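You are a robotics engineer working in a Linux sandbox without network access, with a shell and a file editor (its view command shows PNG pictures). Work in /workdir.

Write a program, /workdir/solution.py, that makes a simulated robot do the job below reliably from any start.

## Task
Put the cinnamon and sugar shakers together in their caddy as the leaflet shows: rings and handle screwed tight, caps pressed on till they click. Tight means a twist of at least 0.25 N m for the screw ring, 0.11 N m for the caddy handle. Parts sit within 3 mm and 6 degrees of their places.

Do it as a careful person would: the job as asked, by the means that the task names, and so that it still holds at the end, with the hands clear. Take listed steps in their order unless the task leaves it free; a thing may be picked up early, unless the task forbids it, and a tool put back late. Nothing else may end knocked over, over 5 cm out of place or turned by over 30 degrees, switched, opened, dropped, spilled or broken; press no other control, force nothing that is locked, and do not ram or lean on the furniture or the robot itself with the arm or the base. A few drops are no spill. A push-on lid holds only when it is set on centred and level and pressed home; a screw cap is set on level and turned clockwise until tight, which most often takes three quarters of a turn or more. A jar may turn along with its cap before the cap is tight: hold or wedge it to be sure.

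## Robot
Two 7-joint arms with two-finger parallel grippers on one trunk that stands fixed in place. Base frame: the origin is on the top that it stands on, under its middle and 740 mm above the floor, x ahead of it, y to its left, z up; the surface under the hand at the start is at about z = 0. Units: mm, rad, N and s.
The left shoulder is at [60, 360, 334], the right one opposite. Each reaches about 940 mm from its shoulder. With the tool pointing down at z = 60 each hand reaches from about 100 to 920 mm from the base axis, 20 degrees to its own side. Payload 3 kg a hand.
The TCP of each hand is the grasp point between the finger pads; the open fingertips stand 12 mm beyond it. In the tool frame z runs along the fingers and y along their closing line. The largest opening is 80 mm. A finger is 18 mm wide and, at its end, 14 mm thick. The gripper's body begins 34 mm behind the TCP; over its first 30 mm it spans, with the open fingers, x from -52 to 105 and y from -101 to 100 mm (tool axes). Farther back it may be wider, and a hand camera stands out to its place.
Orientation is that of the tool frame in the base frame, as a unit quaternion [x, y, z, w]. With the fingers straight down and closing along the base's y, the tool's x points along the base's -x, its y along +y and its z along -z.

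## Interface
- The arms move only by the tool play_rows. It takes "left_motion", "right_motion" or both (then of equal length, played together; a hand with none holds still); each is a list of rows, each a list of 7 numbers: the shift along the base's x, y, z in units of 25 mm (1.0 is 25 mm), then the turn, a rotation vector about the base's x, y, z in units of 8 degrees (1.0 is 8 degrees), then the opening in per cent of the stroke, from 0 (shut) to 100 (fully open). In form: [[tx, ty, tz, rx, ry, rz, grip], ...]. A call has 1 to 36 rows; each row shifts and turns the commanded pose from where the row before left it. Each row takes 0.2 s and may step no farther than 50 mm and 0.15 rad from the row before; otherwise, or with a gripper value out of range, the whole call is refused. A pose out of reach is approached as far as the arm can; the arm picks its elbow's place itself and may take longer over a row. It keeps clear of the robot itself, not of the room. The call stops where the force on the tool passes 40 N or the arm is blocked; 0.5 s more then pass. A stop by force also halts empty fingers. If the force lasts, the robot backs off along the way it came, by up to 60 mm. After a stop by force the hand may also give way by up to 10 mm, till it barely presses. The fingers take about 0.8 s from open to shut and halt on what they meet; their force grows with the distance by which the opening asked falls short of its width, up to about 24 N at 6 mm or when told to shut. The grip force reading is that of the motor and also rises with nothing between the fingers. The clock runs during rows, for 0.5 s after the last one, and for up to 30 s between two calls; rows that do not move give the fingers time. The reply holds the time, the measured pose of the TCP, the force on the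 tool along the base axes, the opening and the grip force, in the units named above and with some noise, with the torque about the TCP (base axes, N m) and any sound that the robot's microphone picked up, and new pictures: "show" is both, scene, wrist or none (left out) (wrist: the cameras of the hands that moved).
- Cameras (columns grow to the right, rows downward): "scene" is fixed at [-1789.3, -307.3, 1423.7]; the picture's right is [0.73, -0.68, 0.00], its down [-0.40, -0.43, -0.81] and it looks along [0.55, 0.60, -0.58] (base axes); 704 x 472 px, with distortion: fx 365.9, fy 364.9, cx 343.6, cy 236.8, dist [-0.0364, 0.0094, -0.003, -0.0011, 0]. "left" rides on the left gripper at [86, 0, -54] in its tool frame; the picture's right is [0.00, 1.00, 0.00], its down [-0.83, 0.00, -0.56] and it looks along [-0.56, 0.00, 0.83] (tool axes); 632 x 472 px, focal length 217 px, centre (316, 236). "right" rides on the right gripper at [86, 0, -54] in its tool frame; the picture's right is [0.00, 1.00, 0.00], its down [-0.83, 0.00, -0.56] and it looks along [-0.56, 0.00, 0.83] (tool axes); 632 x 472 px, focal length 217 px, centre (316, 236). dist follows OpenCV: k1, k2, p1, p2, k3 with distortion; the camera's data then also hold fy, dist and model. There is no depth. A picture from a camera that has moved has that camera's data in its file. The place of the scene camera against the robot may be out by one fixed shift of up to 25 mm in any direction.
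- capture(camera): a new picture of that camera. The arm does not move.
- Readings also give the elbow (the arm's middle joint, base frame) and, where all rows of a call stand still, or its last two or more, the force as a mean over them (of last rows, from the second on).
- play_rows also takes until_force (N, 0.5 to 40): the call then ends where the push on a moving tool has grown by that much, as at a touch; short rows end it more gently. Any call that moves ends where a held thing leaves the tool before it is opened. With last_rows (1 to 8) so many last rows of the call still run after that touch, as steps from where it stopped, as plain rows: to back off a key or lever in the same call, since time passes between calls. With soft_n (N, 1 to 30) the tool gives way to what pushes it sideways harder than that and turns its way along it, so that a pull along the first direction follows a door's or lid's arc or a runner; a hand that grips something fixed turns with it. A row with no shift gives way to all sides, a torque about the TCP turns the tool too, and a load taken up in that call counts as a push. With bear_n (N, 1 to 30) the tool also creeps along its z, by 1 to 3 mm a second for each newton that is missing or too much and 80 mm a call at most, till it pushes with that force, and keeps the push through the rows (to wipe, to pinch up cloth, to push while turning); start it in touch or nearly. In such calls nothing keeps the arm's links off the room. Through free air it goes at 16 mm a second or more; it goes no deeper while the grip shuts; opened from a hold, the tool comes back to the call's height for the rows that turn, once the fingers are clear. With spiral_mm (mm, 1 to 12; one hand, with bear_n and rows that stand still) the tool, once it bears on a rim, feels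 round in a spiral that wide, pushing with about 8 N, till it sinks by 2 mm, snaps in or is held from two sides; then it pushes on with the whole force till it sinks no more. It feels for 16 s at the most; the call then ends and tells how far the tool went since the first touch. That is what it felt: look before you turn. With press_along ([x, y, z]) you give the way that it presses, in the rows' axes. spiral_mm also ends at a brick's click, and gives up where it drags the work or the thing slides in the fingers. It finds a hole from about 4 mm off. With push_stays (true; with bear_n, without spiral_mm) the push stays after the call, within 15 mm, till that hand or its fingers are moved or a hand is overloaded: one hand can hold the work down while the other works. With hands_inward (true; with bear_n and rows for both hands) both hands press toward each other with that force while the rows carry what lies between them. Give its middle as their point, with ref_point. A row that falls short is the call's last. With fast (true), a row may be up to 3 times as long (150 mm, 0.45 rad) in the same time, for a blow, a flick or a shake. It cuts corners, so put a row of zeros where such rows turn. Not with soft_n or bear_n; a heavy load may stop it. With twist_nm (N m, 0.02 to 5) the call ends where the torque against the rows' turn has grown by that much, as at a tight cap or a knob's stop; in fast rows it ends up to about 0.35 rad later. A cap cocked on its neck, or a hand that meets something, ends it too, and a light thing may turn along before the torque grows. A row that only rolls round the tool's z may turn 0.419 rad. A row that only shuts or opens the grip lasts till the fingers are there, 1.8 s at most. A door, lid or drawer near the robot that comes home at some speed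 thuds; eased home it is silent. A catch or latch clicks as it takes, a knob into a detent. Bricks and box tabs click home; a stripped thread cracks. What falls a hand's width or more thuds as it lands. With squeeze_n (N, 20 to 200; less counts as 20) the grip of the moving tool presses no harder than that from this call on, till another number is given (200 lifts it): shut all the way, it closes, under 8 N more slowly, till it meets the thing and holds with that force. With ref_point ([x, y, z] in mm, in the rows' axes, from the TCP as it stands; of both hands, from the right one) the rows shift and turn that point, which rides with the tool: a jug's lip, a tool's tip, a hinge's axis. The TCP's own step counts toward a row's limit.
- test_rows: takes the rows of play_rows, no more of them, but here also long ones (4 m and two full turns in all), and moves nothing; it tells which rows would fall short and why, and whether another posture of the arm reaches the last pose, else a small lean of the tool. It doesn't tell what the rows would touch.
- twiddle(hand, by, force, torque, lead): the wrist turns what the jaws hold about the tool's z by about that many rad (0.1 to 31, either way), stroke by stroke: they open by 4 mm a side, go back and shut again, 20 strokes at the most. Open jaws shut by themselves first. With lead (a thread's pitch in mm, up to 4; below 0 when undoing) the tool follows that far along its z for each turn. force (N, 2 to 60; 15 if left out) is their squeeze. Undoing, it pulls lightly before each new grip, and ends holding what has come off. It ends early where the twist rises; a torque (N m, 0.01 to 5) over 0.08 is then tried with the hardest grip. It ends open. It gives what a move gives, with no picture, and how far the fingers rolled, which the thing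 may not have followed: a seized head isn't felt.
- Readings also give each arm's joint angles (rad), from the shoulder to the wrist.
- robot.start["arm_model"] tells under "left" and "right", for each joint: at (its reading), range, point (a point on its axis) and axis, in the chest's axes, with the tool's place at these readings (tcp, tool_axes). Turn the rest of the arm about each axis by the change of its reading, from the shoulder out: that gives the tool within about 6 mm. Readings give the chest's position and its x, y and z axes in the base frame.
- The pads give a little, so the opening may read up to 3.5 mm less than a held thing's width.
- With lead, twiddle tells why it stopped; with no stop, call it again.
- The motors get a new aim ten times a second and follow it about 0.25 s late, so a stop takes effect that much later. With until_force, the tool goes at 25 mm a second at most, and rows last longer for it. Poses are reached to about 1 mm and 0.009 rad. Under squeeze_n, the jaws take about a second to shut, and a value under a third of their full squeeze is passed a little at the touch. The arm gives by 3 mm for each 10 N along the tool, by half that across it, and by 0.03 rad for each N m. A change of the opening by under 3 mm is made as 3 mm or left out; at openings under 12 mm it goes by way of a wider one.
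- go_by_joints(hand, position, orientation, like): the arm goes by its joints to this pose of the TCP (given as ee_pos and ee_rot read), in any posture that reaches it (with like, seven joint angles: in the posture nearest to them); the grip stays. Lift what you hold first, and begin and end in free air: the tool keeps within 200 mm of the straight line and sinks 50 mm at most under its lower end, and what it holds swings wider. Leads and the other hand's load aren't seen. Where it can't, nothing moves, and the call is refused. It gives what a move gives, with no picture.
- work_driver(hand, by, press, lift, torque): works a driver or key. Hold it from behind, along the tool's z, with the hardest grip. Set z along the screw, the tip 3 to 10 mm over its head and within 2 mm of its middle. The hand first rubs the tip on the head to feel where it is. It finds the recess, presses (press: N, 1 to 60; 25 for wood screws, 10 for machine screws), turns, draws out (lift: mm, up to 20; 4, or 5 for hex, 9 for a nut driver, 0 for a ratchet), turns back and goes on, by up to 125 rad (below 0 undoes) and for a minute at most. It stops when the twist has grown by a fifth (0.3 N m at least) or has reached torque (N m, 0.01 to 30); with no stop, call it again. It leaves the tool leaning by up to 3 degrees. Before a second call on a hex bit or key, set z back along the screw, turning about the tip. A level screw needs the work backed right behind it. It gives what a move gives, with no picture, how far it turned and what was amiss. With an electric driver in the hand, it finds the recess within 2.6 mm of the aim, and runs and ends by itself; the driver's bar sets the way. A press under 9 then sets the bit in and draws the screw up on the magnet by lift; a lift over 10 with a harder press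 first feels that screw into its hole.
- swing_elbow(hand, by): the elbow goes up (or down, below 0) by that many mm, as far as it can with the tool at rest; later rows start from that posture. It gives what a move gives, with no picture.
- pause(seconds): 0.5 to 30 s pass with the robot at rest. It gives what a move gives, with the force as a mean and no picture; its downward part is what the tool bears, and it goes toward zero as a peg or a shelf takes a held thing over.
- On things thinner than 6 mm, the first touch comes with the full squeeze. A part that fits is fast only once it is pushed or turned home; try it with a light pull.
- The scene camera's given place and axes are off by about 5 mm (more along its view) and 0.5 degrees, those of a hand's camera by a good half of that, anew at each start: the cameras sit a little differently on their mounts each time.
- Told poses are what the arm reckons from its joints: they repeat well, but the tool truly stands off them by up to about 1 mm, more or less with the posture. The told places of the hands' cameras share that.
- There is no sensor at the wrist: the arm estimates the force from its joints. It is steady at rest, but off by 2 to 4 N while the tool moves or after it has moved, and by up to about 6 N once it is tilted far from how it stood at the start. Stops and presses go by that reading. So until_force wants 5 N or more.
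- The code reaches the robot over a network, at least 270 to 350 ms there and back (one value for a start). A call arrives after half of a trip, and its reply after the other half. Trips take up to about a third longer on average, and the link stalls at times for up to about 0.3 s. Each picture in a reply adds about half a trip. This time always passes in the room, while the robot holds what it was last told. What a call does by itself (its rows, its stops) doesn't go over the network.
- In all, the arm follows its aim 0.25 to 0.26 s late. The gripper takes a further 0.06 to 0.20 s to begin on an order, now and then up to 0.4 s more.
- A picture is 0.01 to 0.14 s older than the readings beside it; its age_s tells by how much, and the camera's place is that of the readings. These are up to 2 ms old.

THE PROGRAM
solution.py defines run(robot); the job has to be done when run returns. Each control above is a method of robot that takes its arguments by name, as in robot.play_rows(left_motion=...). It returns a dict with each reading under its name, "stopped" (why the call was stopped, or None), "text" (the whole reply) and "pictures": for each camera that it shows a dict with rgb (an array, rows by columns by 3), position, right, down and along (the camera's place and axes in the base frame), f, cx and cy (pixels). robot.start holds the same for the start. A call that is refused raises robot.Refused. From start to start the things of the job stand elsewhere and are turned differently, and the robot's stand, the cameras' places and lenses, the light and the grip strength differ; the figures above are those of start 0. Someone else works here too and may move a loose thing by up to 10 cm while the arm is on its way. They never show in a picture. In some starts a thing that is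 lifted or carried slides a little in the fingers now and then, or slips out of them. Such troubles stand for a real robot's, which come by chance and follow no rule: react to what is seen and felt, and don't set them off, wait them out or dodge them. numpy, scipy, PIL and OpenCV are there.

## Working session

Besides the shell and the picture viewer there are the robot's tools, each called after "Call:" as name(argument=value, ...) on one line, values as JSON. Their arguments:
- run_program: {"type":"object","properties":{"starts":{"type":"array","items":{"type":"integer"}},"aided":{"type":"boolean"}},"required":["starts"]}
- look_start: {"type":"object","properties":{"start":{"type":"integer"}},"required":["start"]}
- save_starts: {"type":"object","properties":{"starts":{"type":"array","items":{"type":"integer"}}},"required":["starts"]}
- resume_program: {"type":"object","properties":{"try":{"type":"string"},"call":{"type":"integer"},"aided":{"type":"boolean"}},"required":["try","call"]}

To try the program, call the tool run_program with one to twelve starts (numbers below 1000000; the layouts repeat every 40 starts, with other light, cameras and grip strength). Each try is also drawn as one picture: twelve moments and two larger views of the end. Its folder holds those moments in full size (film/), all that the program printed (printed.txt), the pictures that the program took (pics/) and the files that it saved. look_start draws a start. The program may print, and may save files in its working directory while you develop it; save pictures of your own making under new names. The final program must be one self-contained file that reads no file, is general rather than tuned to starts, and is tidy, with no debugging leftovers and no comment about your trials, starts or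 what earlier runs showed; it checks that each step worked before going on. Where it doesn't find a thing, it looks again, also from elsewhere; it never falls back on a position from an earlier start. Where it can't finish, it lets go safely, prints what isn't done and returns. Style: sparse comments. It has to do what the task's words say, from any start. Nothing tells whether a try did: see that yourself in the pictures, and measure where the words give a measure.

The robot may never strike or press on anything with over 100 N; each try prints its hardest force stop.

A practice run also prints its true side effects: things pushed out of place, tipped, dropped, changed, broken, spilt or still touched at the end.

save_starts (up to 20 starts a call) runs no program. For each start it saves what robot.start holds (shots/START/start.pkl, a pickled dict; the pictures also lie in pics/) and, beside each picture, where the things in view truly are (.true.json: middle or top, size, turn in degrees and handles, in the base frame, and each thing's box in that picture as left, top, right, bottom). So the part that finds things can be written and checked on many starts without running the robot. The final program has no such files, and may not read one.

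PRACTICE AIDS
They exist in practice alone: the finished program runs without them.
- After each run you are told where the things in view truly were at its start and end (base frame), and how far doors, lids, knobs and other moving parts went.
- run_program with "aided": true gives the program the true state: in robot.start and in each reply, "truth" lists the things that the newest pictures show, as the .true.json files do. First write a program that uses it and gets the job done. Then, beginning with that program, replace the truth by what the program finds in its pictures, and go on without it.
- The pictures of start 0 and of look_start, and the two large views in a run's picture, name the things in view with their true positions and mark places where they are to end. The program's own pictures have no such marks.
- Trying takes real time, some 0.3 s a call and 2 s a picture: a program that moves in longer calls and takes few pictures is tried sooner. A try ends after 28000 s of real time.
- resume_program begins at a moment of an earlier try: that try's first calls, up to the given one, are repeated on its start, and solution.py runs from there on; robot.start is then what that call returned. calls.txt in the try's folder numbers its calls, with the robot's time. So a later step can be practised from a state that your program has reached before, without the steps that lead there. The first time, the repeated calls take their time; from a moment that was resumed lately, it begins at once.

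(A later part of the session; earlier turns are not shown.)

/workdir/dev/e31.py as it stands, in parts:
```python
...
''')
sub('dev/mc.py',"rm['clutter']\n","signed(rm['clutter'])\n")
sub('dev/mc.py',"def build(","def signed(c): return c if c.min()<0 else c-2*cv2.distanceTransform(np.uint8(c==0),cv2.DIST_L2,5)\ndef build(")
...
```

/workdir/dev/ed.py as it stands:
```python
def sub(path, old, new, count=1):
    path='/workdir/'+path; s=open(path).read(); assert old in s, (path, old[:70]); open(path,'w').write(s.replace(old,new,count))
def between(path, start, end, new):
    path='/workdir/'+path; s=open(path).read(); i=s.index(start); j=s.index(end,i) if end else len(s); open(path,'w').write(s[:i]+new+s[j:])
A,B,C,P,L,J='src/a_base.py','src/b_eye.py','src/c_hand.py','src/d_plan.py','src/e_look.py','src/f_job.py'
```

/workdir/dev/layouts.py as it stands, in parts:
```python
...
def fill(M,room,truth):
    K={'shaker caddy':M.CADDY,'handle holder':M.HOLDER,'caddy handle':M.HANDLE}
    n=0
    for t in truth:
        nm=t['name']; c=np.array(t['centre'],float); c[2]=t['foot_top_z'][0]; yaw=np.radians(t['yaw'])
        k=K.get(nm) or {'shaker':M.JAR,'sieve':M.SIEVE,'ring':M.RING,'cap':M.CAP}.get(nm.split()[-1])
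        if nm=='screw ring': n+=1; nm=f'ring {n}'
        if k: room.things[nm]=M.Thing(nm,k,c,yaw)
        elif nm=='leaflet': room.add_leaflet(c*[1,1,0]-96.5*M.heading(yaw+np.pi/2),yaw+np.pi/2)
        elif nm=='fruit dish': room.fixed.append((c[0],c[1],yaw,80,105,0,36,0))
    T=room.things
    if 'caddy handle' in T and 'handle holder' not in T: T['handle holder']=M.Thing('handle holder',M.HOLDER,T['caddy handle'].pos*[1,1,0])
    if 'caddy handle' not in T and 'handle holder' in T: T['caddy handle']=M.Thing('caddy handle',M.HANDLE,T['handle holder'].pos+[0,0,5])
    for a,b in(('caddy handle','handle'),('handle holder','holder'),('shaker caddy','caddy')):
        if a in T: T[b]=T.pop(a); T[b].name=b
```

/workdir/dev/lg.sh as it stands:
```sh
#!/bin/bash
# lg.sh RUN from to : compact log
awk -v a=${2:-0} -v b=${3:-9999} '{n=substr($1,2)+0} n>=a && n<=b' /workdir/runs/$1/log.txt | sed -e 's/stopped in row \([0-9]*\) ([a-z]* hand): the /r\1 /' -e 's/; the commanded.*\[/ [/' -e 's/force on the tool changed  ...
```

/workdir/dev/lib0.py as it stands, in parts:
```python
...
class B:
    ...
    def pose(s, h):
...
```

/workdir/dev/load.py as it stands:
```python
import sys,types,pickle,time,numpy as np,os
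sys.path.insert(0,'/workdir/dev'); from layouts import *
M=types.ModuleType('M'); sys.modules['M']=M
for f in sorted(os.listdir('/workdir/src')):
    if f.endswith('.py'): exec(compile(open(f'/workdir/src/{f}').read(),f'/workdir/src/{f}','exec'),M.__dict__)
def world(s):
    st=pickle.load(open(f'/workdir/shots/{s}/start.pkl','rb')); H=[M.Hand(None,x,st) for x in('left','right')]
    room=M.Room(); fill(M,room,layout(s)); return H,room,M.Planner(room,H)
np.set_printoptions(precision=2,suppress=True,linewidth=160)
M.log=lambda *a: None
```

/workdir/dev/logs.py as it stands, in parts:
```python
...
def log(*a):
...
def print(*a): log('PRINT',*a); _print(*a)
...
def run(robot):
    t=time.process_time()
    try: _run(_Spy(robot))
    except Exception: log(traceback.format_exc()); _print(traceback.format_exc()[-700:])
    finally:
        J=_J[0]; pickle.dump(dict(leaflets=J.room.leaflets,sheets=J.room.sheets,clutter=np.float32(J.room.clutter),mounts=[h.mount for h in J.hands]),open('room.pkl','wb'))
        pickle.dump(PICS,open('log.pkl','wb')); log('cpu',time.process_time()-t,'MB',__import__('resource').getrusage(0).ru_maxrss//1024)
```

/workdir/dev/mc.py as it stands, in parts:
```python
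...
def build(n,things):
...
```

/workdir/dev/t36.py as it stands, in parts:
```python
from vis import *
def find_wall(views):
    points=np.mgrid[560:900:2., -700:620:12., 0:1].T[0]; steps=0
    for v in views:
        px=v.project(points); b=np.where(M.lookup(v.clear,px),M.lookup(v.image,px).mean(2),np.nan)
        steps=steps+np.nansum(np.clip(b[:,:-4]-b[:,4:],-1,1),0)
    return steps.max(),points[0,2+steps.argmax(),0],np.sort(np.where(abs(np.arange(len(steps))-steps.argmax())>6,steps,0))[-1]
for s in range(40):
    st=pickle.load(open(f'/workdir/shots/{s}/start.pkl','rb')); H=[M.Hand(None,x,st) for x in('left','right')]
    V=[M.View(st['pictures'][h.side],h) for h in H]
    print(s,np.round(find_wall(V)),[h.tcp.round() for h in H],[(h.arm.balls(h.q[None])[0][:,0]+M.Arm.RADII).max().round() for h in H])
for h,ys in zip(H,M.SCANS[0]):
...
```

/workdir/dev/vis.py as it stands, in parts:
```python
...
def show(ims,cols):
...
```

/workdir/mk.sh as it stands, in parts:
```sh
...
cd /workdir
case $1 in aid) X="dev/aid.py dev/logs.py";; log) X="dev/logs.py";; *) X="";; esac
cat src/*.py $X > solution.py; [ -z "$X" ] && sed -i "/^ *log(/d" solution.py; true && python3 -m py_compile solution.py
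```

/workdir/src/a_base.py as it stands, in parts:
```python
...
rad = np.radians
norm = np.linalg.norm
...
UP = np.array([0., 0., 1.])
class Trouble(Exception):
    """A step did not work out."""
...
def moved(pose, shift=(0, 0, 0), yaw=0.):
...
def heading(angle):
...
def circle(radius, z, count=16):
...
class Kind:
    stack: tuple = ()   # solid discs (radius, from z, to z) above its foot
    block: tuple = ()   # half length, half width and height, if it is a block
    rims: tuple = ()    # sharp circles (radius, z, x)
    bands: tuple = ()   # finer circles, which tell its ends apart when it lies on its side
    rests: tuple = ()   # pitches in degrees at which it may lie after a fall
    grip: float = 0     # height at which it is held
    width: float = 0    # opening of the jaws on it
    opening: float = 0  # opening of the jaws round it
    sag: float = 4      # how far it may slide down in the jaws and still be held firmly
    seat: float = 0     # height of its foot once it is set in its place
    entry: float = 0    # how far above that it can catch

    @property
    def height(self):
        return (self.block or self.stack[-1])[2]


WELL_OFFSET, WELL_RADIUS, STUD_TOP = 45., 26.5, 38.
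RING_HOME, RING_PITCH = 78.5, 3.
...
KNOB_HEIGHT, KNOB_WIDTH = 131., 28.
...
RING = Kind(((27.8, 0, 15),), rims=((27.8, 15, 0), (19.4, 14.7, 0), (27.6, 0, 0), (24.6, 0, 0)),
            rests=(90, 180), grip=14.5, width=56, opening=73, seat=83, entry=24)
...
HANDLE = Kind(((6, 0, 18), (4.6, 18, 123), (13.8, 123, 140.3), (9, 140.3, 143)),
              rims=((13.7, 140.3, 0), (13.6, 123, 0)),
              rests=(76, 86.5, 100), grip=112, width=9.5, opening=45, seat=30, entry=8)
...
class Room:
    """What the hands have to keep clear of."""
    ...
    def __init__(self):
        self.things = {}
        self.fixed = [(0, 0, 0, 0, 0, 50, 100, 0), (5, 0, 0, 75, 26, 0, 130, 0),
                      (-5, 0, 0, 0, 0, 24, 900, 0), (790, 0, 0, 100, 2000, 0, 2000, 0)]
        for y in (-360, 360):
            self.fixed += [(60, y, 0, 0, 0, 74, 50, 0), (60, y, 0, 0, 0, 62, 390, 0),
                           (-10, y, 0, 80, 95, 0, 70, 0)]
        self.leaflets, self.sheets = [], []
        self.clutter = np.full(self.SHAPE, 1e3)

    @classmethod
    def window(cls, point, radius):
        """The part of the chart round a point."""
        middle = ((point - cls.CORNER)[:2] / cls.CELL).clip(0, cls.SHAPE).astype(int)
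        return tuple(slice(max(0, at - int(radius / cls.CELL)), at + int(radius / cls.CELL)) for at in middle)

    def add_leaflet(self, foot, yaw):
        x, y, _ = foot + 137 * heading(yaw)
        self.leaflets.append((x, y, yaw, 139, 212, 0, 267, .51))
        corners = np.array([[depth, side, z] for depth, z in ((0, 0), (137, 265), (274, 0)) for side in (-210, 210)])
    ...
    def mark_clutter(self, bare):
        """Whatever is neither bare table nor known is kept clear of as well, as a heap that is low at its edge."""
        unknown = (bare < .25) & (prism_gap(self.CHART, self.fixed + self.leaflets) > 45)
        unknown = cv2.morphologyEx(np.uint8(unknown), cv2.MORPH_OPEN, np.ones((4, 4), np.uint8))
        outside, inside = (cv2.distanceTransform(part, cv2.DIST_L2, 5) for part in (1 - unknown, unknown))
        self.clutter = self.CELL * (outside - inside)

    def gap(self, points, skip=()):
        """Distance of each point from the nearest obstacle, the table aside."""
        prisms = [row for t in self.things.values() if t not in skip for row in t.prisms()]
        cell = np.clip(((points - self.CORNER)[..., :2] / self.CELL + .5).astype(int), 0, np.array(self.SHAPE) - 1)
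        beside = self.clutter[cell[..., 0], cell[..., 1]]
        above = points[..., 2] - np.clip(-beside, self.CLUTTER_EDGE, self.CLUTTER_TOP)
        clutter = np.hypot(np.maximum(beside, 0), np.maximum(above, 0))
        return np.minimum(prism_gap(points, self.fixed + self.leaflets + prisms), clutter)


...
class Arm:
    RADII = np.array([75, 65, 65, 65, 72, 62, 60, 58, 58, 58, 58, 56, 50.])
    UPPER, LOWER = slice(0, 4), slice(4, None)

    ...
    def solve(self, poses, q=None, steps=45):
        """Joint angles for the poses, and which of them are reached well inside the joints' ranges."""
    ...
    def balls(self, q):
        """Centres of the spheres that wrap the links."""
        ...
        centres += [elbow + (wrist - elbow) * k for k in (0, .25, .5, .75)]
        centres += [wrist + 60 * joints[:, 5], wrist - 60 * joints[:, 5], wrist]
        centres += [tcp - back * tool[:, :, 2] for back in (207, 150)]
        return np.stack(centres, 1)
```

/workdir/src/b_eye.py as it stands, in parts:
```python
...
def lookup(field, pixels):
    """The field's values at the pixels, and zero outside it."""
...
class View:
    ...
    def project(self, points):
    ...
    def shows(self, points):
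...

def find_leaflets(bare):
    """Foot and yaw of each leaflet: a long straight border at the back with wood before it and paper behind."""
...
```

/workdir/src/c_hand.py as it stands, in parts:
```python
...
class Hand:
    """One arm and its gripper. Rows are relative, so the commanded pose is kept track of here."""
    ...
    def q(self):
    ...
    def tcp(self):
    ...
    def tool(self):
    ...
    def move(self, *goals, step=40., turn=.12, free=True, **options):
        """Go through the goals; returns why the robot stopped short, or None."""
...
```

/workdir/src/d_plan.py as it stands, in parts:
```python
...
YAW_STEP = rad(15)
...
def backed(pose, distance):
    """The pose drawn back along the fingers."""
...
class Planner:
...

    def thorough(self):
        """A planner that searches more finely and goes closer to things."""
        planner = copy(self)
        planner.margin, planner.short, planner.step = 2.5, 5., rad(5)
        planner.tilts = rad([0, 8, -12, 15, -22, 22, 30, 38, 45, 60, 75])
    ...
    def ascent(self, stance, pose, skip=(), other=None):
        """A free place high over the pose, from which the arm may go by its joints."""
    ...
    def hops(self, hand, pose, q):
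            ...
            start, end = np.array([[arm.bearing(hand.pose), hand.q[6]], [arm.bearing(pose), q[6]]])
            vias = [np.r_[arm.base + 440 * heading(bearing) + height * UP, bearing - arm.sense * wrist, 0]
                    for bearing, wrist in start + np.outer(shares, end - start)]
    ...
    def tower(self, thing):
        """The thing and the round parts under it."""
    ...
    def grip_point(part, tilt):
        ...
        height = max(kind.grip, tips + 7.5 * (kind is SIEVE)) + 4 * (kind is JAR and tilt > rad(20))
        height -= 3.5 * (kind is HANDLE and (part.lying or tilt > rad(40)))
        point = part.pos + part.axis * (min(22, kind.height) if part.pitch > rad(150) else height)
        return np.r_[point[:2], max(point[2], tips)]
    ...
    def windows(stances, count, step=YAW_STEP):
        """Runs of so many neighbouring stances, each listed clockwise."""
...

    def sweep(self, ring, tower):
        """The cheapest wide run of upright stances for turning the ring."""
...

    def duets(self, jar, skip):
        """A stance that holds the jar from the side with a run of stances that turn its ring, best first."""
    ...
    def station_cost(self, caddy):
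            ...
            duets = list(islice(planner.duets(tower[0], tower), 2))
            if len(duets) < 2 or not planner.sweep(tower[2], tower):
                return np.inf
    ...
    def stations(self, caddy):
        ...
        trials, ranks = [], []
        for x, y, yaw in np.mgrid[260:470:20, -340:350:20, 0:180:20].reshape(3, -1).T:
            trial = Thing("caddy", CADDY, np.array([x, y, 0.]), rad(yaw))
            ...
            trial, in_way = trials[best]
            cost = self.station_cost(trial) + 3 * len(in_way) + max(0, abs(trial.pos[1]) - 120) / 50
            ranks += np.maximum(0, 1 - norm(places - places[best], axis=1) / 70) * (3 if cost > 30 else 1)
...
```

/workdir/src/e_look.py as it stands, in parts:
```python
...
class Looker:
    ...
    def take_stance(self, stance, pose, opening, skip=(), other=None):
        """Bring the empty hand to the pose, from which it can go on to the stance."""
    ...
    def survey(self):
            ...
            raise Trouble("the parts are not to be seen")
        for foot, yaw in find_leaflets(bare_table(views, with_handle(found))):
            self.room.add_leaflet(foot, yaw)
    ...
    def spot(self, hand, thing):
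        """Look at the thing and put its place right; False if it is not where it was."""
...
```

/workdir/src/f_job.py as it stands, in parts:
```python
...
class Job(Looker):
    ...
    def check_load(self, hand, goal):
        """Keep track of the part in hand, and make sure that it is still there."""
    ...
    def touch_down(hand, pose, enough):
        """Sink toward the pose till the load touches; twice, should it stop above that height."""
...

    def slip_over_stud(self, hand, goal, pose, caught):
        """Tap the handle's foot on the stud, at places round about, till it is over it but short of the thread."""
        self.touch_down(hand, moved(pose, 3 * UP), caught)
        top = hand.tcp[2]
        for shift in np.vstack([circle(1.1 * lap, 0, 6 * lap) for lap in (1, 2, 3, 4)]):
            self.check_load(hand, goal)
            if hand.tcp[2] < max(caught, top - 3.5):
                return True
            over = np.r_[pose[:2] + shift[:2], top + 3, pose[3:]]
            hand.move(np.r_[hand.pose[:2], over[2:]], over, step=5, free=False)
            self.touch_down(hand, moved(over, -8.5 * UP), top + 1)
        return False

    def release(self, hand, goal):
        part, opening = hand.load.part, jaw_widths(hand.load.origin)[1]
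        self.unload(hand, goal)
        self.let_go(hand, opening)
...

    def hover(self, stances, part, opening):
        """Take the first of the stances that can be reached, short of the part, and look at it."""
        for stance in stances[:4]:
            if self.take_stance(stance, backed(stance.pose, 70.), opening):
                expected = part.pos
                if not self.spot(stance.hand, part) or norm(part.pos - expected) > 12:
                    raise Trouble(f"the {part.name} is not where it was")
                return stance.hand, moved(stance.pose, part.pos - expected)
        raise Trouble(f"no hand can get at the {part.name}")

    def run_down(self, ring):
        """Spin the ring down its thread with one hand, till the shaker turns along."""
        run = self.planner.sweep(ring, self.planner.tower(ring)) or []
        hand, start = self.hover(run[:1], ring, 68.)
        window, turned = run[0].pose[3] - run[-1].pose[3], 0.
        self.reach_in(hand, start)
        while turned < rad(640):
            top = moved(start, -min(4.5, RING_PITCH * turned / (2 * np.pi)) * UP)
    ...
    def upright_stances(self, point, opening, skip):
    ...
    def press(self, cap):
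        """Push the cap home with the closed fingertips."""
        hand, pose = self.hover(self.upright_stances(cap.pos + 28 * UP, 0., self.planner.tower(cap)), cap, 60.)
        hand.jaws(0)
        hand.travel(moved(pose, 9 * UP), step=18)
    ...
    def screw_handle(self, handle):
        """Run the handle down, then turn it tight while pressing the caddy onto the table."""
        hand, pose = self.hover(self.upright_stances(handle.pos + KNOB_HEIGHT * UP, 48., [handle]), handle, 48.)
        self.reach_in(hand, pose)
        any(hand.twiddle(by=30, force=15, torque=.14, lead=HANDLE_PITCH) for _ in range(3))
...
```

```bash
cd /workdir/dev && cp -r ../src src_045 && cat > e1.py <<'EOF'
from ed import *
between(J,'    def slip_over_stud','    def release','''    def slip_over_stud(self, hand, goal, pose, caught):
        """Tap the handle's foot on the stud, at places round about, till it sinks over it."""
        self.touch_down(hand, moved(pose, -.5 * UP), pose[2] + 1.5)
        top = hand.tcp[2]
        for shift in np.vstack([circle(1.1 * lap, 0, 6 * lap) for lap in (1, 2, 3, 4)]):
            self.check_load(hand, goal)
            if hand.tcp[2] < max(caught, top - 5):
                return True
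            over = np.r_[pose[:2] + shift[:2], top + 3, pose[3:]]
            hand.move(np.r_[hand.pose[:2], over[2:]], over, step=5, free=False)
            self.touch_down(hand, moved(over, -10 * UP), top + 1)
            if hand.tcp[2] < top - 2:
                self.touch_down(hand, moved(over, -10 * UP), top - 6)
        return False

''')
sub(P,"        height -= 3.5 * (kind is HANDLE and (part.lying or tilt > rad(40)))\n","        height -= 3.5 * (kind is HANDLE) * (1 if part.lying else min(1, abs(tilt) / rad(40)))\n")
# wall
between(A,"        self.fixed = [(0, 0, 0, 0, 0, 50","        self.leaflets, self.sheets",'''        self.wall = 610.
        self.stand = [(0, 0, 0, 0, 0, 50, 100, 0), (5, 0, 0, 75, 26, 0, 130, 0), (-5, 0, 0, 0, 0, 24, 900, 0)]
        for y in (-360, 360):
            self.stand += [(60, y, 0, 0, 0, 74, 50, 0), (60, y, 0, 0, 0, 62, 390, 0), (-10, y, 0, 80, 95, 0, 70, 0)]
''')
sub(A,'''    @classmethod
    def window''','''    @property
    def fixed(self):
        return [(self.wall + 200, 0, 0, 200, 2000, 0, 2000, 0), *self.stand, *self.leaflets]

    @classmethod
    def window''')
sub(A,"self.fixed + self.leaflets) > 45","self.fixed) > 45")
sub(A,"self.fixed + self.leaflets + prisms","self.fixed + prisms")
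sub(B,'''def find_leaflets(bare):''','''def find_wall(views):
    """The x at which the table ends in the dark wall."""
    points, falls = np.mgrid[560:900:2., -700:620:12., 0:1].T[0], 0
    for view in views:
        light = np.where(view.shows(points), lookup(view.image, view.project(points)).mean(2), np.nan)
        falls = falls + np.nansum(np.clip(light[:, :-4] - light[:, 4:], -1, 1), axis=0)
    return points[0, 2 + falls.argmax(), 0]


def find_leaflets(bare):''')
sub(L,'''        for foot, yaw in find_leaflets''','''        self.room.wall = find_wall(views) - 22
        log("wall", self.room.wall)
        for foot, yaw in find_leaflets''')
sub(P,"arm.base + 440 * heading(bearing)","arm.base + 390 * heading(bearing)")
sub(P,"np.mgrid[260:470:20,","np.mgrid[260:430:20,")
sub(P,"max(0, abs(trial.pos[1]) - 120) / 50","max(0, abs(trial.pos[1]) - 120) / 25")
between(P,"    def sweep(self","    def duets",'''    def sweeps(self, ring, tower):
        """Runs of upright stances for turning the ring, the wide and easy ones first."""
        runs = []
        for hand in self.hands:
            stances = self.stances(hand, np.r_[ring.pos[:2], RING.seat + 12], [0], RING.opening, tower)
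            runs += [run for count in (5, 7, 9, 11, 13) for run in self.windows(stances, count)]
        runs.sort(key=lambda run: max(s.cost for s in run) + 30 / len(run))
        while runs:
            if self.ascent(runs[0][0], backed(runs[0][0].pose, 70.)) is not None:
                yield runs[0]
            runs = [run for run in runs if run[0] is not runs[0][0]]

''')
sub(P,"not planner.sweep(tower[2], tower)","not any(planner.sweeps(tower[2], tower))")
between(J,"    def hover(self","        window, turned",'''    def hover(self, stances, part, opening):
        """Take the first of the stances that can be reached, short of the part; returns it, and its pose as seen from there."""
        for stance in stances[:12]:
            if self.take_stance(stance, backed(stance.pose, 70.), opening):
                expected = part.pos
                if not self.spot(stance.hand, part) or norm(part.pos - expected) > 12:
                    raise Trouble(f"the {part.name} is not where it was")
                return stance, moved(stance.pose, part.pos - expected)
        raise Trouble(f"no hand can get at the {part.name}")

    def run_down(self, ring):
        """Spin the ring down its thread with one hand, till the shaker turns along."""
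        runs = [run for planner in (self.planner, self.planner.thorough(YAW_STEP))
                for run in islice(planner.sweeps(ring, planner.tower(ring)), 5)]
        stance, start = self.hover([run[0] for run in runs], ring, 68.)
        hand, run = stance.hand, next(run for run in runs if run[0] is stance)
''')
sub(P,'''    def thorough(self):''','''    def thorough(self, step=rad(5)):''')
sub(P,"2.5, 5., rad(5)","2.5, 5., step")
sub(J,'''        hand, pose = self.hover(self.upright_stances(cap.pos + 28 * UP, 0., self.planner.tower(cap)), cap, 60.)
''','''        stance, pose = self.hover(self.upright_stances(cap.pos + 28 * UP, 0., self.planner.tower(cap)), cap, 60.)
        hand = stance.hand
''')
sub(J,'''        hand, pose = self.hover(self.upright_stances(handle.pos + KNOB_HEIGHT * UP, 48., [handle]), handle, 48.)
''','''        stance, pose = self.hover(self.upright_stances(handle.pos + KNOB_HEIGHT * UP, 48., [handle]), handle, 48.)
        hand = stance.hand
''')
sub('dev/layouts.py','room.fixed.append','room.stand.append')
sub('dev/logs.py','dict(leaflets=J.room.leaflets','dict(wall=J.room.wall,leaflets=J.room.leaflets')
sub('dev/mc.py',"room=M.Room(); ","room=M.Room(); room.wall=rm.get('wall') or wall_of(int(n.split('start')[1])%40); ")
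sub('dev/load.py',"room=M.Room(); fill","room=M.Room(); room.wall=wall_of(s); fill")
sub('dev/load.py',"def world(s):","def wall_of(s): return 608. if s==10 else 658. if s in(12,17,21,22,27,33) else 708.\ndef world(s):")
EOF
python3 e1.py; cat resume.py; cat t30.py
```

```text
def _restore(job,run,call):
    import os,re
    P=pickle.load(open(f'/workdir/runs/{run}/log.pkl','rb')); p=[p for p in P if p['call']<=call+1][-1]
    K={n:k for k,ns in NAMES.items() for n in ns}; K['handle']=HANDLE
    for n,v in p['things'].items(): job.things[n]=Thing(n,K[n],v[0].copy(),v[1],v[3] if len(v)>3 else 0.)
    for n,v in p['things'].items(): job.things[n].on=job.things.get(v[2])
    if os.path.exists(f'/workdir/runs/{run}/room.pkl'):
        R=pickle.load(open(f'/workdir/runs/{run}/room.pkl','rb')); job.room.leaflets,job.room.sheets,job.room.clutter=R['leaflets'],R['sheets'],R['clutter'] if R['clutter'].min()<0 else R['clutter']-2*cv2.distanceTransform(np.uint8(R['clutter']==0),cv2.DIST_L2,5)
        for h,m in zip(job.hands,R['mounts']): h.mount=m
    else:
        l=next(l for l in open(f'/workdir/runs/{run}/log.txt') if 'mounts' in l); a,b=l.split('mounts')[1].split('leaflets')
        for h,m in zip(job.hands,eval(a,{'array':np.array})): h.mount=m/[1,1,1,57,57,57]
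        for x,y,yaw in eval(b): job.room.add_leaflet(np.array([x,y,0])-137*heading(yaw),yaw)
    for h in job.hands: h.grip=h.opening
_init2=Job.__init__
def _i2(self,r):
    if 'arm_model' not in r.start:
        s=pickle.load(open(f'/workdir/shots/{int(RUN.split("start")[1])%40}/start.pkl','rb')); r.start=dict(s,**r.start)
    _init2(self,r); _restore(self,RUN,CALL)
Job.__init__=_i2
Job.assemble=_body
from mc import *
res={}
for s in eval(sys.argv[2]):
    H,room,P=world(s); c=room.things['caddy']; room.things.setdefault('handle',M.Thing('handle',M.HANDLE,np.array([170.,228,5]))); t0=time.time()
    here=P.station_cost(c)+max(0,-c.pos[1]-220)/10; inway=[]; st=c
    if here>=11:
        S=P.stations(c)
        if not S: print(s,'NO STATION',here); continue
        st,inway=S[0]
    things=[st]+[t for t in room.things.values() if t.kind in (M.HANDLE,M.HOLDER)]; towers=[]
    for side in(-1,1):
        well=st.pos+side*45*M.heading(st.yaw)
        towers.append([M.Thing(f'{side} {n}',k,well+M.UP*f) for n,(k,f) in enumerate(((M.JAR,8),(M.SIEVE,84),(M.RING,78.5)))])
    Q=P.imagine(things+towers[0]+towers[1]); D=[list(islice(Q.duets(t[0],t),8)) for t in towers]
    lf=min(room.leaflets,key=lambda l:abs(l[1])); 
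    print(s,'here',round(here,1),'->',st.pos[:2],round(np.degrees(st.yaw)),len(inway),'leaf',round(lf[0]-137),round(lf[1]),[[(round(d[0]),d[1].hand.side[0]) for d in x[:3]]+[len(x)] for x in D],round(time.time()-t0),flush=True)
    res[s]=[[(d[1].hand.side,d[1].pose,d[1].q,Q.ascent(d[1],M.moved(d[1].pose,70*M.UP))) for d in x] for x in D]
pickle.dump(res,open(f'duets{sys.argv[1]}.pkl','wb'))
```

```bash
cd /workdir && sed -i "s/        R=pickle.load(open(f'\/workdir\/runs\/{run}\/room.pkl','rb')); job.room.leaflets/        R=pickle.load(open(f'\/workdir\/runs\/{run}\/room.pkl','rb')); job.room.wall=R.get('wall',658.); job.room.leaflets/" dev/resume.py; dev/lg.sh 045_start182 287 312 200 | head -30; cd dev; (timeout 560 python3 t30.py 0 "[10,12,17,21,22,27,33,0,1,2,3,4,5,6,7,8,9,11,13,14]" > /tmp/a0.txt 2>&1 &) ; timeout 560 python3 t30.py 1 "[15,16,18,19,20,23,24,25,26,28,29,30,31,32,34,35,36,37,38,39]" > /tmp/a1.txt 2>&1; cat /tmp/a0.txt /tmp/a1.txt
```

```text
[287] pinpoint? second ring [419.19 356.46 78.5 ]
[287] pinpoint second ring 0.52 [419.72 357.86 78.5 ]
[287] true second ring [420. 357. 79.] err [-0.3 0.9 -0.5] tilt 0 dyaw 0
[287] TIGHTEN first ring
[287] TAKE_STANCE left:[504. 331. 60.] y63 t83 
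[292] TAKE_STANCE right:[502. 326. 96.] y80 t-35 left:[504. 331. 60.] y63 t83
[303] play_rows right [501.4, 325.9, 95.5] [-0.2, -1.0, 0.7] r4 torque grew by the amount asked []
[303] turn 2.5 [-0.22 -0.39] True
[304] play_rows right [500.6, 326.3, 95.8] [-1.4, -0.8, 0.8] r1 arm was blocked (forearm on something outside) []
[304] more [ 0.17 -0.03]
[305] play_rows right [499.7, 327.3, 95.6] [-1.4, -0.9, 1.5] r1 arm was blocked (forearm on something outside) []
[305] more [0.14 0.03]
[306] more [0.26 0.29]
[307] play_rows right [498.0, 329.1, 95.7] [-2.7, -4.2, 2.3] r1 arm was blocked (forearm on something outside) []
[307] more [0.09 0.03]
[308] play_rows right [497.3, 330.0, 95.6] [-0.8, -1.2, 0.9] r1 arm was blocked (forearm on something outside) []
[308] more [0.13 0.02]
[309] released [0.01 0.03]
[311] play_rows right [496.5, 327.8, 95.8] [-4.4, -1.4, 2.8] r1 arm was blocked (forearm on something outside) []
[312] play_rows right [496.1, 328.3, 95.7] [-3.7, 0.7, 1.6] r3 arm was blocked (forearm on something outside) []
[312] turn 0.0 [ 0.07 -0.12] True
10 here inf -> [260. -60.] 40 0 leaf 369 89 [[(12, 'r'), (12, 'r'), (14, 'r'), 5], [(6, 'r'), (7, 'r'), (7, 'r'), 5]] 21
12 here inf -> [ 340. -100.] 60 0 leaf 463 -134 [[(9, 'r'), (10, 'r'), (11, 'l'), 4], [(6, 'r'), (7, 'r'), (7, 'r'), 8]] 20
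17 here inf -> [340.  60.] 80 1 leaf 432 -58 [[(8, 'l'), (9, 'l'), (11, 'l'), 4], [(7, 'r'), (8, 'r'), (10, 'l'), 5]] 20
21 here inf -> [360.  60.] 100 0 leaf 457 -32 [[(7, 'l'), (7, 'l'), (7, 'l'), 8], [(7, 'r'), (7, 'r'), (8, 'r'), 8]] 10
22 here inf -> [ 340. -120.] 80 1 leaf 435 -76 [[(8, 'l'), (9, 'l'), (9, 'r'), 4], [(7, 'r'), (7, 'l'), (7, 'r'), 7]] 18
27 here inf -> [360. -80.] 100 0 leaf 432 162 [[(6, 'l'), (7, 'l'), (8, 'r'), 7], [(8, 'l'), (8, 'l'), (9, 'r'), 8]] 15
33 here inf -> [360. -20.] 100 0 leaf 461 -71 [[(7, 'l'), (7, 'l'), (7, 'l'), 8], [(7, 'r'), (7, 'l'), (8, 'r'), 8]] 13
0 here inf -> [400. 100.] 80 0 leaf 477 -25 [[(7, 'r'), (7, 'r'), (8, 'l'), 7], [(8, 'r'), (8, 'r'), (12, 'l'), 3]] 13
1 here inf -> [ 340. -120.] 80 0 leaf 413 28 [[(8, 'l'), (8, 'l'), (8, 'r'), 6], [(8, 'r'), (9, 'r'), (10, 'l'), 7]] 11
2 here inf -> [360. -60.] 80 0 leaf 479 -60 [[(7, 'l'), (7, 'l'), (7, 'r'), 8], [(6, 'r'), (6, 'r'), (6, 'l'), 8]] 5
3 here inf -> [ 340. -140.] 80 0 leaf 495 -197 [[(7, 'l'), (7, 'l'), (8, 'r'), 5], [(6, 'l'), (6, 'r'), (7, 'l'), 8]] 14
4 here inf -> [400.   0.] 120 0 leaf 511 -86 [[(7, 'l'), (7, 'l'), (9, 'l'), 4], [(6, 'l'), (6, 'l'), (7, 'l'), 8]] 17
5 here inf -> [360. -60.] 80 0 leaf 484 29 [[(6, 'l'), (7, 'l'), (7, 'r'), 8], [(6, 'r'), (6, 'r'), (6, 'l'), 8]] 10
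6 here inf -> [380. -40.] 80 0 leaf 501 -56 [[(7, 'r'), (7, 'r'), (8, 'l'), 8], [(7, 'l'), (7, 'l'), (9, 'l'), 4]] 8
7 here inf -> [340.  80.] 100 0 leaf 478 -22 [[(6, 'r'), (7, 'r'), (7, 'l'), 7], [(6, 'r'), (7, 'r'), (8, 'l'), 8]] 7
8 here inf -> [ 320. -100.] 60 0 leaf 500 64 [[(6, 'r'), (6, 'r'), (7, 'r'), 6], [(6, 'r'), (8, 'l'), (8, 'r'), 7]] 12
9 here inf -> [300.   0.] 20 0 leaf 481 100 [[(6, 'r'), (7, 'r'), (7, 'r'), 8], [(5, 'r'), (6, 'r'), (7, 'r'), 4]] 12
11 here inf -> [340. 120.] 100 0 leaf 494 339 [[(7, 'r'), (7, 'r'), (7, 'r'), 4], [(7, 'r'), (7, 'r'), (8, 'r'), 7]] 10
13 here inf -> [380. -80.] 120 0 leaf 493 -106 [[(7, 'l'), (7, 'l'), (8, 'l'), 4], [(5, 'l'), (6, 'l'), (6, 'l'), 8]] 9
14 here 9.2 -> [269.   0.] -93 0 leaf 509 25 [[(8, 'r'), (9, 'r'), (12, 'r'), 4], [(9, 'l'), (9, 'l'), (14, 'l'), 3]] 3
15 here 10.3 -> [ 280. -103.] -100 0 leaf 506 -105 [[(10, 'r'), (10, 'r'), (11, 'l'), 6], [(7, 'r'), (8, 'r'), (9, 'r'), 8]] 4
16 here inf -> [ 380. -180.] 60 0 leaf 481 -92 [[(7, 'l'), (8, 'l'), (8, 'l'), 8], [(7, 'r'), (7, 'r'), (9, 'r'), 5]] 16
18 here inf -> [ 420. -220.] 60 0 leaf 442 159 [[(6, 'l'), (7, 'r'), (7, 'r'), 8], [(6, 'r'), (7, 'r'), (7, 'l'), 6]] 22
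19 here 10.7 -> [293. -18.] -100 0 leaf 485 -28 [[(10, 'l'), (11, 'l'), (11, 'r'), 3], [(9, 'r'), (11, 'r'), (11, 'l'), 5]] 4
20 here inf -> [380.  20.] 100 0 leaf 458 90 [[(9, 'l'), (9, 'l'), (11, 'l'), 6], [(7, 'l'), (7, 'r'), (7, 'r'), 7]] 25
23 here inf -> [ 260. -100.] 80 0 leaf 498 -162 [[(8, 'r'), (8, 'r'), (8, 'r'), 5], [(8, 'r'), (9, 'l'), (9, 'r'), 3]] 19
24 here inf -> [400.  40.] 100 0 leaf 493 -56 [[(7, 'l'), (7, 'l'), (8, 'r'), 8], [(6, 'r'), (7, 'l'), (7, 'r'), 8]] 10
25 here 13.7 -> [ 340. -100.] 80 0 leaf 484 29 [[(6, 'l'), (7, 'l'), (8, 'r'), 8], [(7, 'l'), (7, 'l'), (7, 'r'), 6]] 22
26 here inf -> [420. -80.] 100 0 leaf 502 289 [[(6, 'l'), (6, 'l'), (7, 'l'), 8], [(7, 'l'), (7, 'l'), (7, 'l'), 8]] 9
28 here 14.2 -> [340. -60.] 80 0 leaf 492 -112 [[(6, 'l'), (7, 'l'), (8, 'l'), 8], [(6, 'l'), (7, 'r'), (7, 'l'), 8]] 12
29 here inf -> [ 380. -120.] 80 0 leaf 521 -94 [[(6, 'l'), (7, 'l'), (7, 'l'), 8], [(6, 'r'), (6, 'l'), (6, 'r'), 8]] 7
30 here inf -> [320.   0.] 40 1 leaf 499 -79 [[(8, 'r'), (8, 'r'), (11, 'l'), 5], [(5, 'r'), (6, 'r'), (7, 'r'), 6]] 22
31 here inf -> [280. 180.] 120 0 leaf 526 -280 [[(7, 'l'), (8, 'l'), (8, 'l'), 8], [(8, 'l'), (9, 'l'), (9, 'l'), 5]] 37
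32 here inf -> [340.   0.] 120 0 leaf 511 45 [[(6, 'l'), (7, 'l'), (7, 'l'), 5], [(7, 'l'), (7, 'l'), (9, 'l'), 8]] 13
34 here 14.4 -> [320. -40.] 60 0 leaf 485 44 [[(6, 'r'), (7, 'r'), (8, 'r'), 8], [(6, 'r'), (7, 'r'), (8, 'r'), 6]] 7
35 here 15.7 -> [ 340. -100.] 80 0 leaf 493 -31 [[(6, 'l'), (7, 'l'), (8, 'r'), 8], [(7, 'l'), (7, 'l'), (7, 'r'), 6]] 11
36 here inf -> [360.  20.] 100 0 leaf 500 -99 [[(7, 'r'), (7, 'r'), (9, 'r'), 8], [(6, 'r'), (7, 'l'), (7, 'r'), 8]] 11
37 here 9.1 -> [292. -10.] -90 0 leaf 520 37 [[(7, 'l'), (9, 'l'), (9, 'l'), 7], [(7, 'r'), (9, 'r'), (11, 'r'), 7]] 4
38 here inf -> [320.  20.] 120 0 leaf 500 -166 [[(6, 'l'), (6, 'l'), (7, 'l'), 7], [(6, 'l'), (7, 'l'), (7, 'l'), 6]] 8
39 here inf -> [320.  20.] 140 0 leaf 485 59 [[(5, 'l'), (6, 'l'), (7, 'l'), 7], [(7, 'l'), (7, 'l'), (9, 'l'), 5]] 6
```

```bash
cd /workdir && grep -c "blocked" runs/0[34]*/log.txt | grep -v ":0"; grep -h "blocked" runs/03[3-9]*/log.txt runs/04[0-4]*/log.txt runs/045_start1[67]*/log.txt | cut -c1-210 | head -20
```

```text
runs/042_start139/log.txt:3
runs/045_start174/log.txt:3
runs/045_start175/log.txt:2
runs/045_start182/log.txt:29
[295]    play_rows right [290.5, -63.5, 80.8] [0.1, -4.4, -3.9] stopped in row 12 (right hand): the arm was blocked; the commanded pose is now the measured one []
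[296]    play_rows right [290.7, -63.2, 79.6] [0.4, -3.8, -4.7] stopped in row 2 (right hand): the arm was blocked (hand on something outside); the commanded pose is now the  []
[305]    play_rows left [290.8, -62.8, 63.7] [-5.2, 3.4, -0.1] stopped in row 14 (left hand): the arm was blocked; the commanded pose is now the measured one []
[320]    play_rows left [271.3, -44.8, 68.2] [-1.4, 1.7, -1.9] stopped in row 15 (left hand): the arm was blocked; the commanded pose is now the measured one []
[321]    play_rows left [271.3, -44.9, 65.0] [0.5, 0.8, -1.7] stopped in row 3 (left hand): the arm was blocked; the commanded pose is now the measured one []
[327]    play_rows left [270.8, -43.5, 66.9] [-0.2, 3.9, -1.3] stopped in row 15 (left hand): the arm was blocked; the commanded pose is now the measured one []
[243]    play_rows right [291.5, -56.4, 69.9] [-0.8, 0.6, -0.3] stopped in row 14 (right hand): the arm was blocked; the commanded pose is now the measured one []
[244]    play_rows right [291.5, -57.4, 63.0] [-0.6, 3.2, 0.1] stopped in row 4 (right hand): the arm was blocked; the commanded pose is now the measured one []
```

```bash
cd /workdir && dev/lg.sh 042_start139 286 312 150 | head -14; dev/lg.sh 045_start174 312 335 150 | head -14;  dev/lg.sh 045_start175 235 256 150 | head; sed -n '318,321p' runs/045_start174/calls.txt | cut -c1-400
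```

```text
[287] TIGHTEN second ring
[287] TAKE_STANCE right:[291. -64. 60.] y-30 t83 
[295] play_rows right [290.5, -63.5, 80.8] [0.1, -4.4, -3.9] r12 arm was blocked []
[296] play_rows right [290.7, -63.2, 79.6] [0.4, -3.8, -4.7] r2 arm was blocked (hand on something outside) []
[297] TAKE_STANCE left:[291. -63. 60.] y-24 t76 
[305] play_rows left [290.8, -62.8, 63.7] [-5.2, 3.4, -0.1] r14 arm was blocked []
[306] TAKE_STANCE right:[286. -61. 96.] y180 t45 left:[291. -63. 60.] y-24 t76
[312] TIGHTEN second ring
[312] TAKE_STANCE left:[271. -44. 60.] y-11 t83 
[320] play_rows left [271.3, -44.8, 68.2] [-1.4, 1.7, -1.9] r15 arm was blocked []
[321] play_rows left [271.3, -44.9, 65.0] [0.5, 0.8, -1.7] r3 arm was blocked []
[322] TAKE_STANCE left:[271. -43. 60.] y-3 t83 
[327] play_rows left [270.8, -43.5, 66.9] [-0.2, 3.9, -1.3] r15 arm was blocked []
[328] TAKE_STANCE right:[265. -43. 96.] y200 t45 left:[271. -43. 60.] y-3 t83
[329] REFUSED go_by_joints it found no way there; nothing moved
[330] REFUSED go_by_joints it found no way there; nothing moved
[331] REFUSED go_by_joints it found no way there; nothing moved
[333] REFUSED go_by_joints it found no way there; nothing moved
[333] REFUSED go_by_joints it found no way there; nothing moved
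[335] REFUSED go_by_joints it found no way there; nothing moved
[235] pinpoint? second ring [ 271.99 -145.62 78.5 ]
[235] pinpoint second ring 0.63 [ 271.55 -146.69 78.5 ]
[235] true second ring [ 272. -146. 79.] err [-0.5 -0.7 -0.5] tilt 0 dyaw 0
[235] TIGHTEN first ring
[235] TAKE_STANCE right:[291. -57. 60.] y1 t76 
[243] play_rows right [291.5, -56.4, 69.9] [-0.8, 0.6, -0.3] r14 arm was blocked []
[244] play_rows right [291.5, -57.4, 63.0] [-0.6, 3.2, 0.1] r4 arm was blocked []
[245] TAKE_STANCE right:[291. -58. 60.] y-7 t76 
[250] TAKE_STANCE left:[285. -57. 96.] y-189 t45 right:[291. -58. 60.] y-7 t76
318 714.7 s test_rows
319 717.1 s play_rows
320 720.9 s play_rows
321 722.4 s play_rows
```

```bash
cd /workdir/dev && cat > t37.py <<'EOF'
from vis import *
ims=[]
for s in (0,11,31,1):
    st=pickle.load(open(f'/workdir/shots/{s}/start.pkl','rb')); H=[M.Hand(None,x,st) for x in('left','right')]
    p=st['pictures']['scene']; A=np.array([p[k] for k in('right','down','along')]); sc=4
    im=cv2.resize(np.ascontiguousarray(p['rgb'][:,:,::-1]),None,fx=sc,fy=sc,interpolation=cv2.INTER_CUBIC)
    K=np.array([[p['f'],0,p['cx']],[0,p.get('fy',p['f']),p['cy']],[0,0,1]]); U=[]
    for h in H:
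        b=h.arm.balls(h.q[None])[0]; l=(b-p['position'])@A.T
        u=cv2.projectPoints(l,np.zeros(3),np.zeros(3),K,np.array(p.get('dist',[0]*5),float))[0][:,0]*sc; U.append(u[8:])
        for i in range(8,len(b)):
            cv2.circle(im,tuple(np.int32(u[i])),int(M.Arm.RADII[i]*p['f']/l[i,2]*sc),{8:(0,0,255),9:(255,0,0)}.get(i,(0,255,0)),1)
    print(s,p['position'],H[1].arm.joints[5])
    c=np.vstack(U).mean(0).astype(int); im=np.pad(im,((400,400),(400,400),(0,0)))
    ims.append(im[c[1]+100:c[1]+700,c[0]:c[0]+800])
show(ims,2)
EOF
python3 t37.py
```

```text
0 [-1789.3  -307.3  1423.7] [0. 1. 0.]
11 [-482.3 -791.   849. ] [-0.68  0.73  0.  ]
31 [-1063.1  3319.4   880.6] [-0.68  0.74  0.  ]
1 [-1656.4  -350.9  1375.4] [-0.65  0.76 -0.  ]
```

View /workdir/pics/b.png

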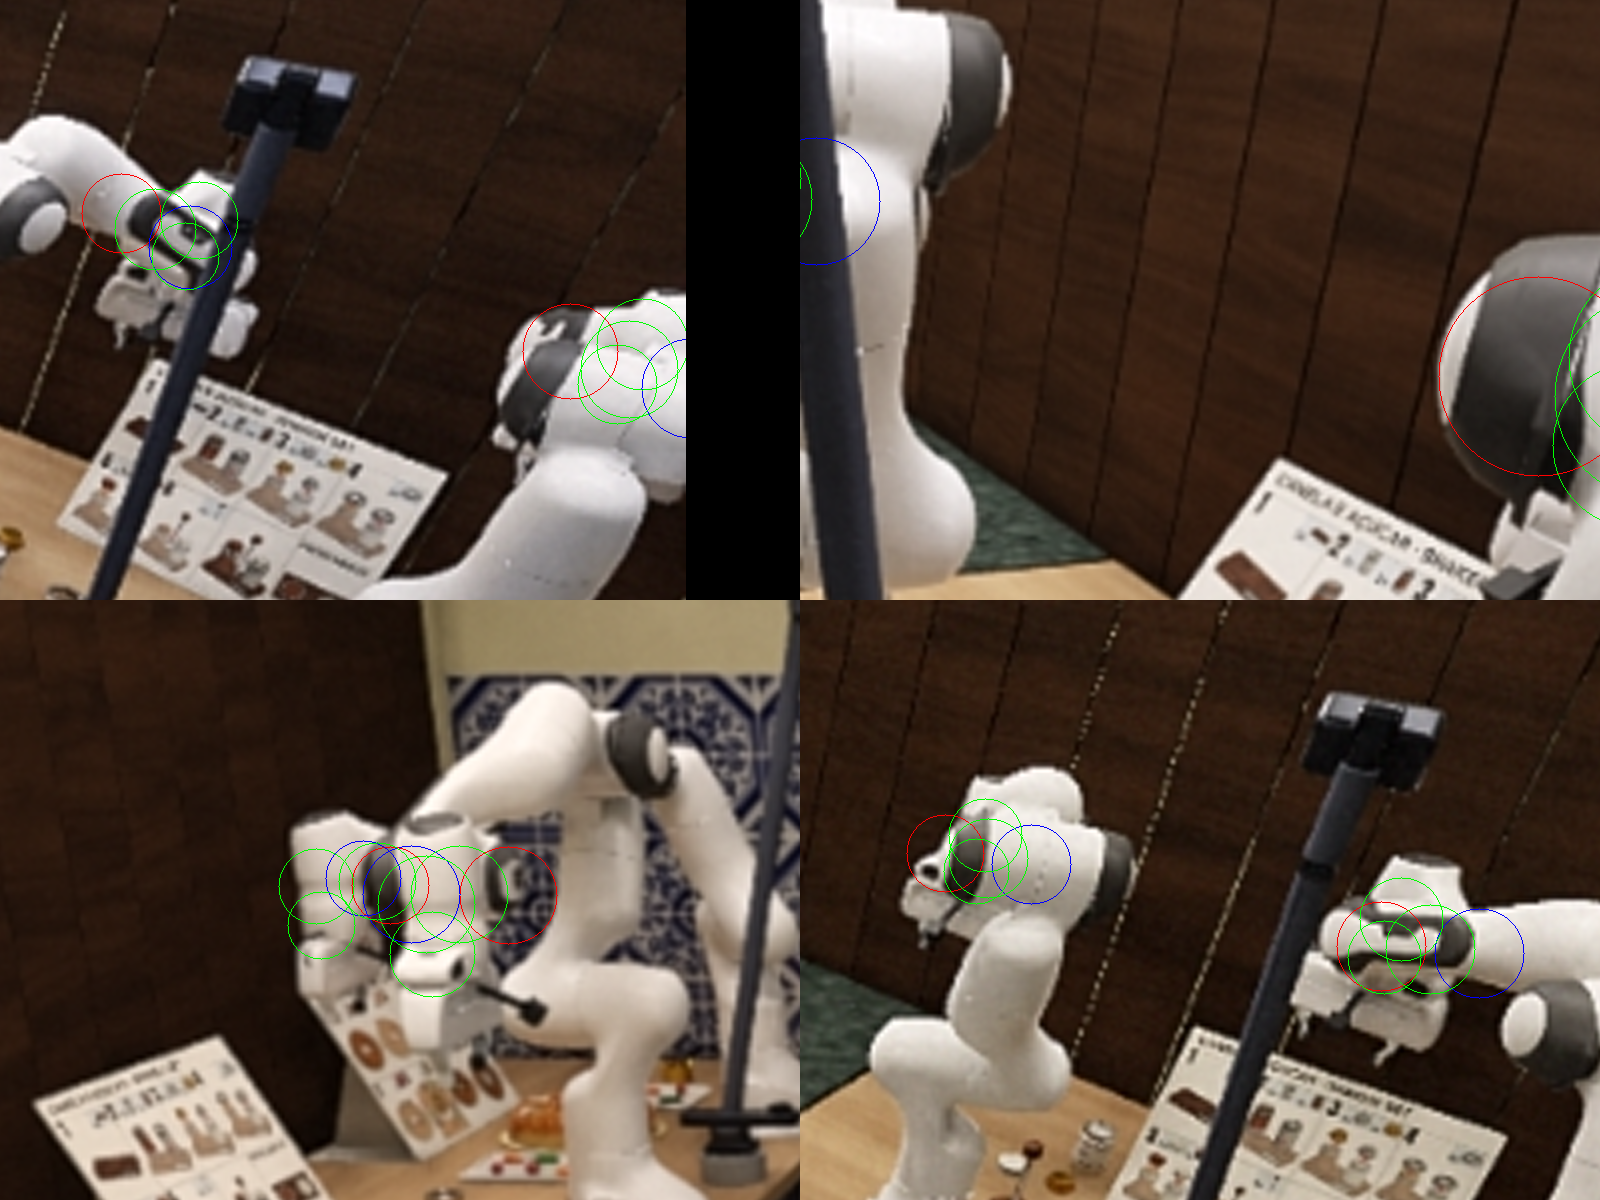

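```bash
cd /workdir/dev && cat > e2.py <<'EOF'
from ed import *
sub(A,"RADII = np.array([75, 65, 65, 65, 72, 62, 60, 58, 58, 58, 58, 56, 50.])","RADII = np.array([75, 65, 65, 65, 72, 62, 60, 58, 50, 60, 58, 56, 52, 56, 50.])")
between(A,"        centres += [wrist + 60","        return np.stack(centres, 1)",'''        centres += [centres[-1] + 58 * joints[:, 5], *(wrist + aside * joints[:, 5] for aside in (-18, 30, 78))]
        centres += [tcp - back * tool[:, :, 2] for back in (252, 207, 150)]
''')
EOF
python3 e2.py; cat > t38.py <<'EOF'
from mc import *
for n,call,side,p in (('042_start139',287,1,[290.5,-63.5,80,-30,83]),('042_start139',287,0,[290.8,-62.8,63.7,-24,76]),('045_start174',312,0,[271.3,-44.8,66,-11,83]),('045_start174',312,0,[270.8,-43.5,66.9,-3,83]),('045_start175',235,1,[291.5,-56.4,66,1,76]),('045_start175',235,1,[291.5,-58,60,-7,76]),('045_start182',288,0,[504.6,331,116,63,83]),('045_start182',288,1,[501.4,326,95.5,80,-35])):
    P_=pickle.load(open(f'/workdir/runs/{n}/log.pkl','rb'))
    room,P=build(n,[x for x in P_ if x['call']<=call][-1]['things']); room.wall+=22; room.things.clear()
    h=P.hands[side]; pose=np.array([[*p[:3],*np.radians(p[3:])]]); q,ok=h.arm.solve(pose); b=h.arm.balls(q)[0]
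    print(n,q[0],(room.gap(b)-M.Arm.RADII)[4:].round())
EOF
python3 t38.py; python3 t37.py >/dev/null
```

```text
042_start139 [ 0.46  0.63 -0.02  2.25  0.96  1.61  0.21] [171. 182. 218. 161. 141.  85.  68.  51. -11.  20.  70.]
042_start139 [0.84 1.   0.02 1.43 0.45 1.96 0.32] [181. 242. 199. 142. 113.  73.  44.  16. -12.  18.  66.]
045_start174 [0.77 0.94 0.03 1.63 0.62 1.91 0.34] [178. 250. 218. 154. 141.  74.  58.  43. -13.  24.  82.]
045_start174 [0.73 0.89 0.03 1.73 0.72 1.83 0.35] [177. 240. 219. 158. 152.  74.  65.  56. -15.  22.  81.]
045_start175 [ 0.62  0.72 -0.01  2.    0.58  1.68  0.22] [172. 209. 221. 160. 172.  72.  82.  92. -18.  16.  70.]
045_start175 [ 0.58  0.71 -0.01  2.07  0.67  1.62  0.23] [172. 202. 222. 163. 167.  76.  80.  83. -19.  15.  69.]
045_start182 [-0.32  0.72  0.01  1.91  0.81  1.8   0.37] [172. 216. 179. 119. 174.  41.  81. 122.  10.  26.  58.]
045_start182 [ 0.84  0.98  0.22  1.39  0.38  0.25 -0.83] [180. 214. 193. 150. 196.  80. 127. 177.  68.  68.  77.]
```

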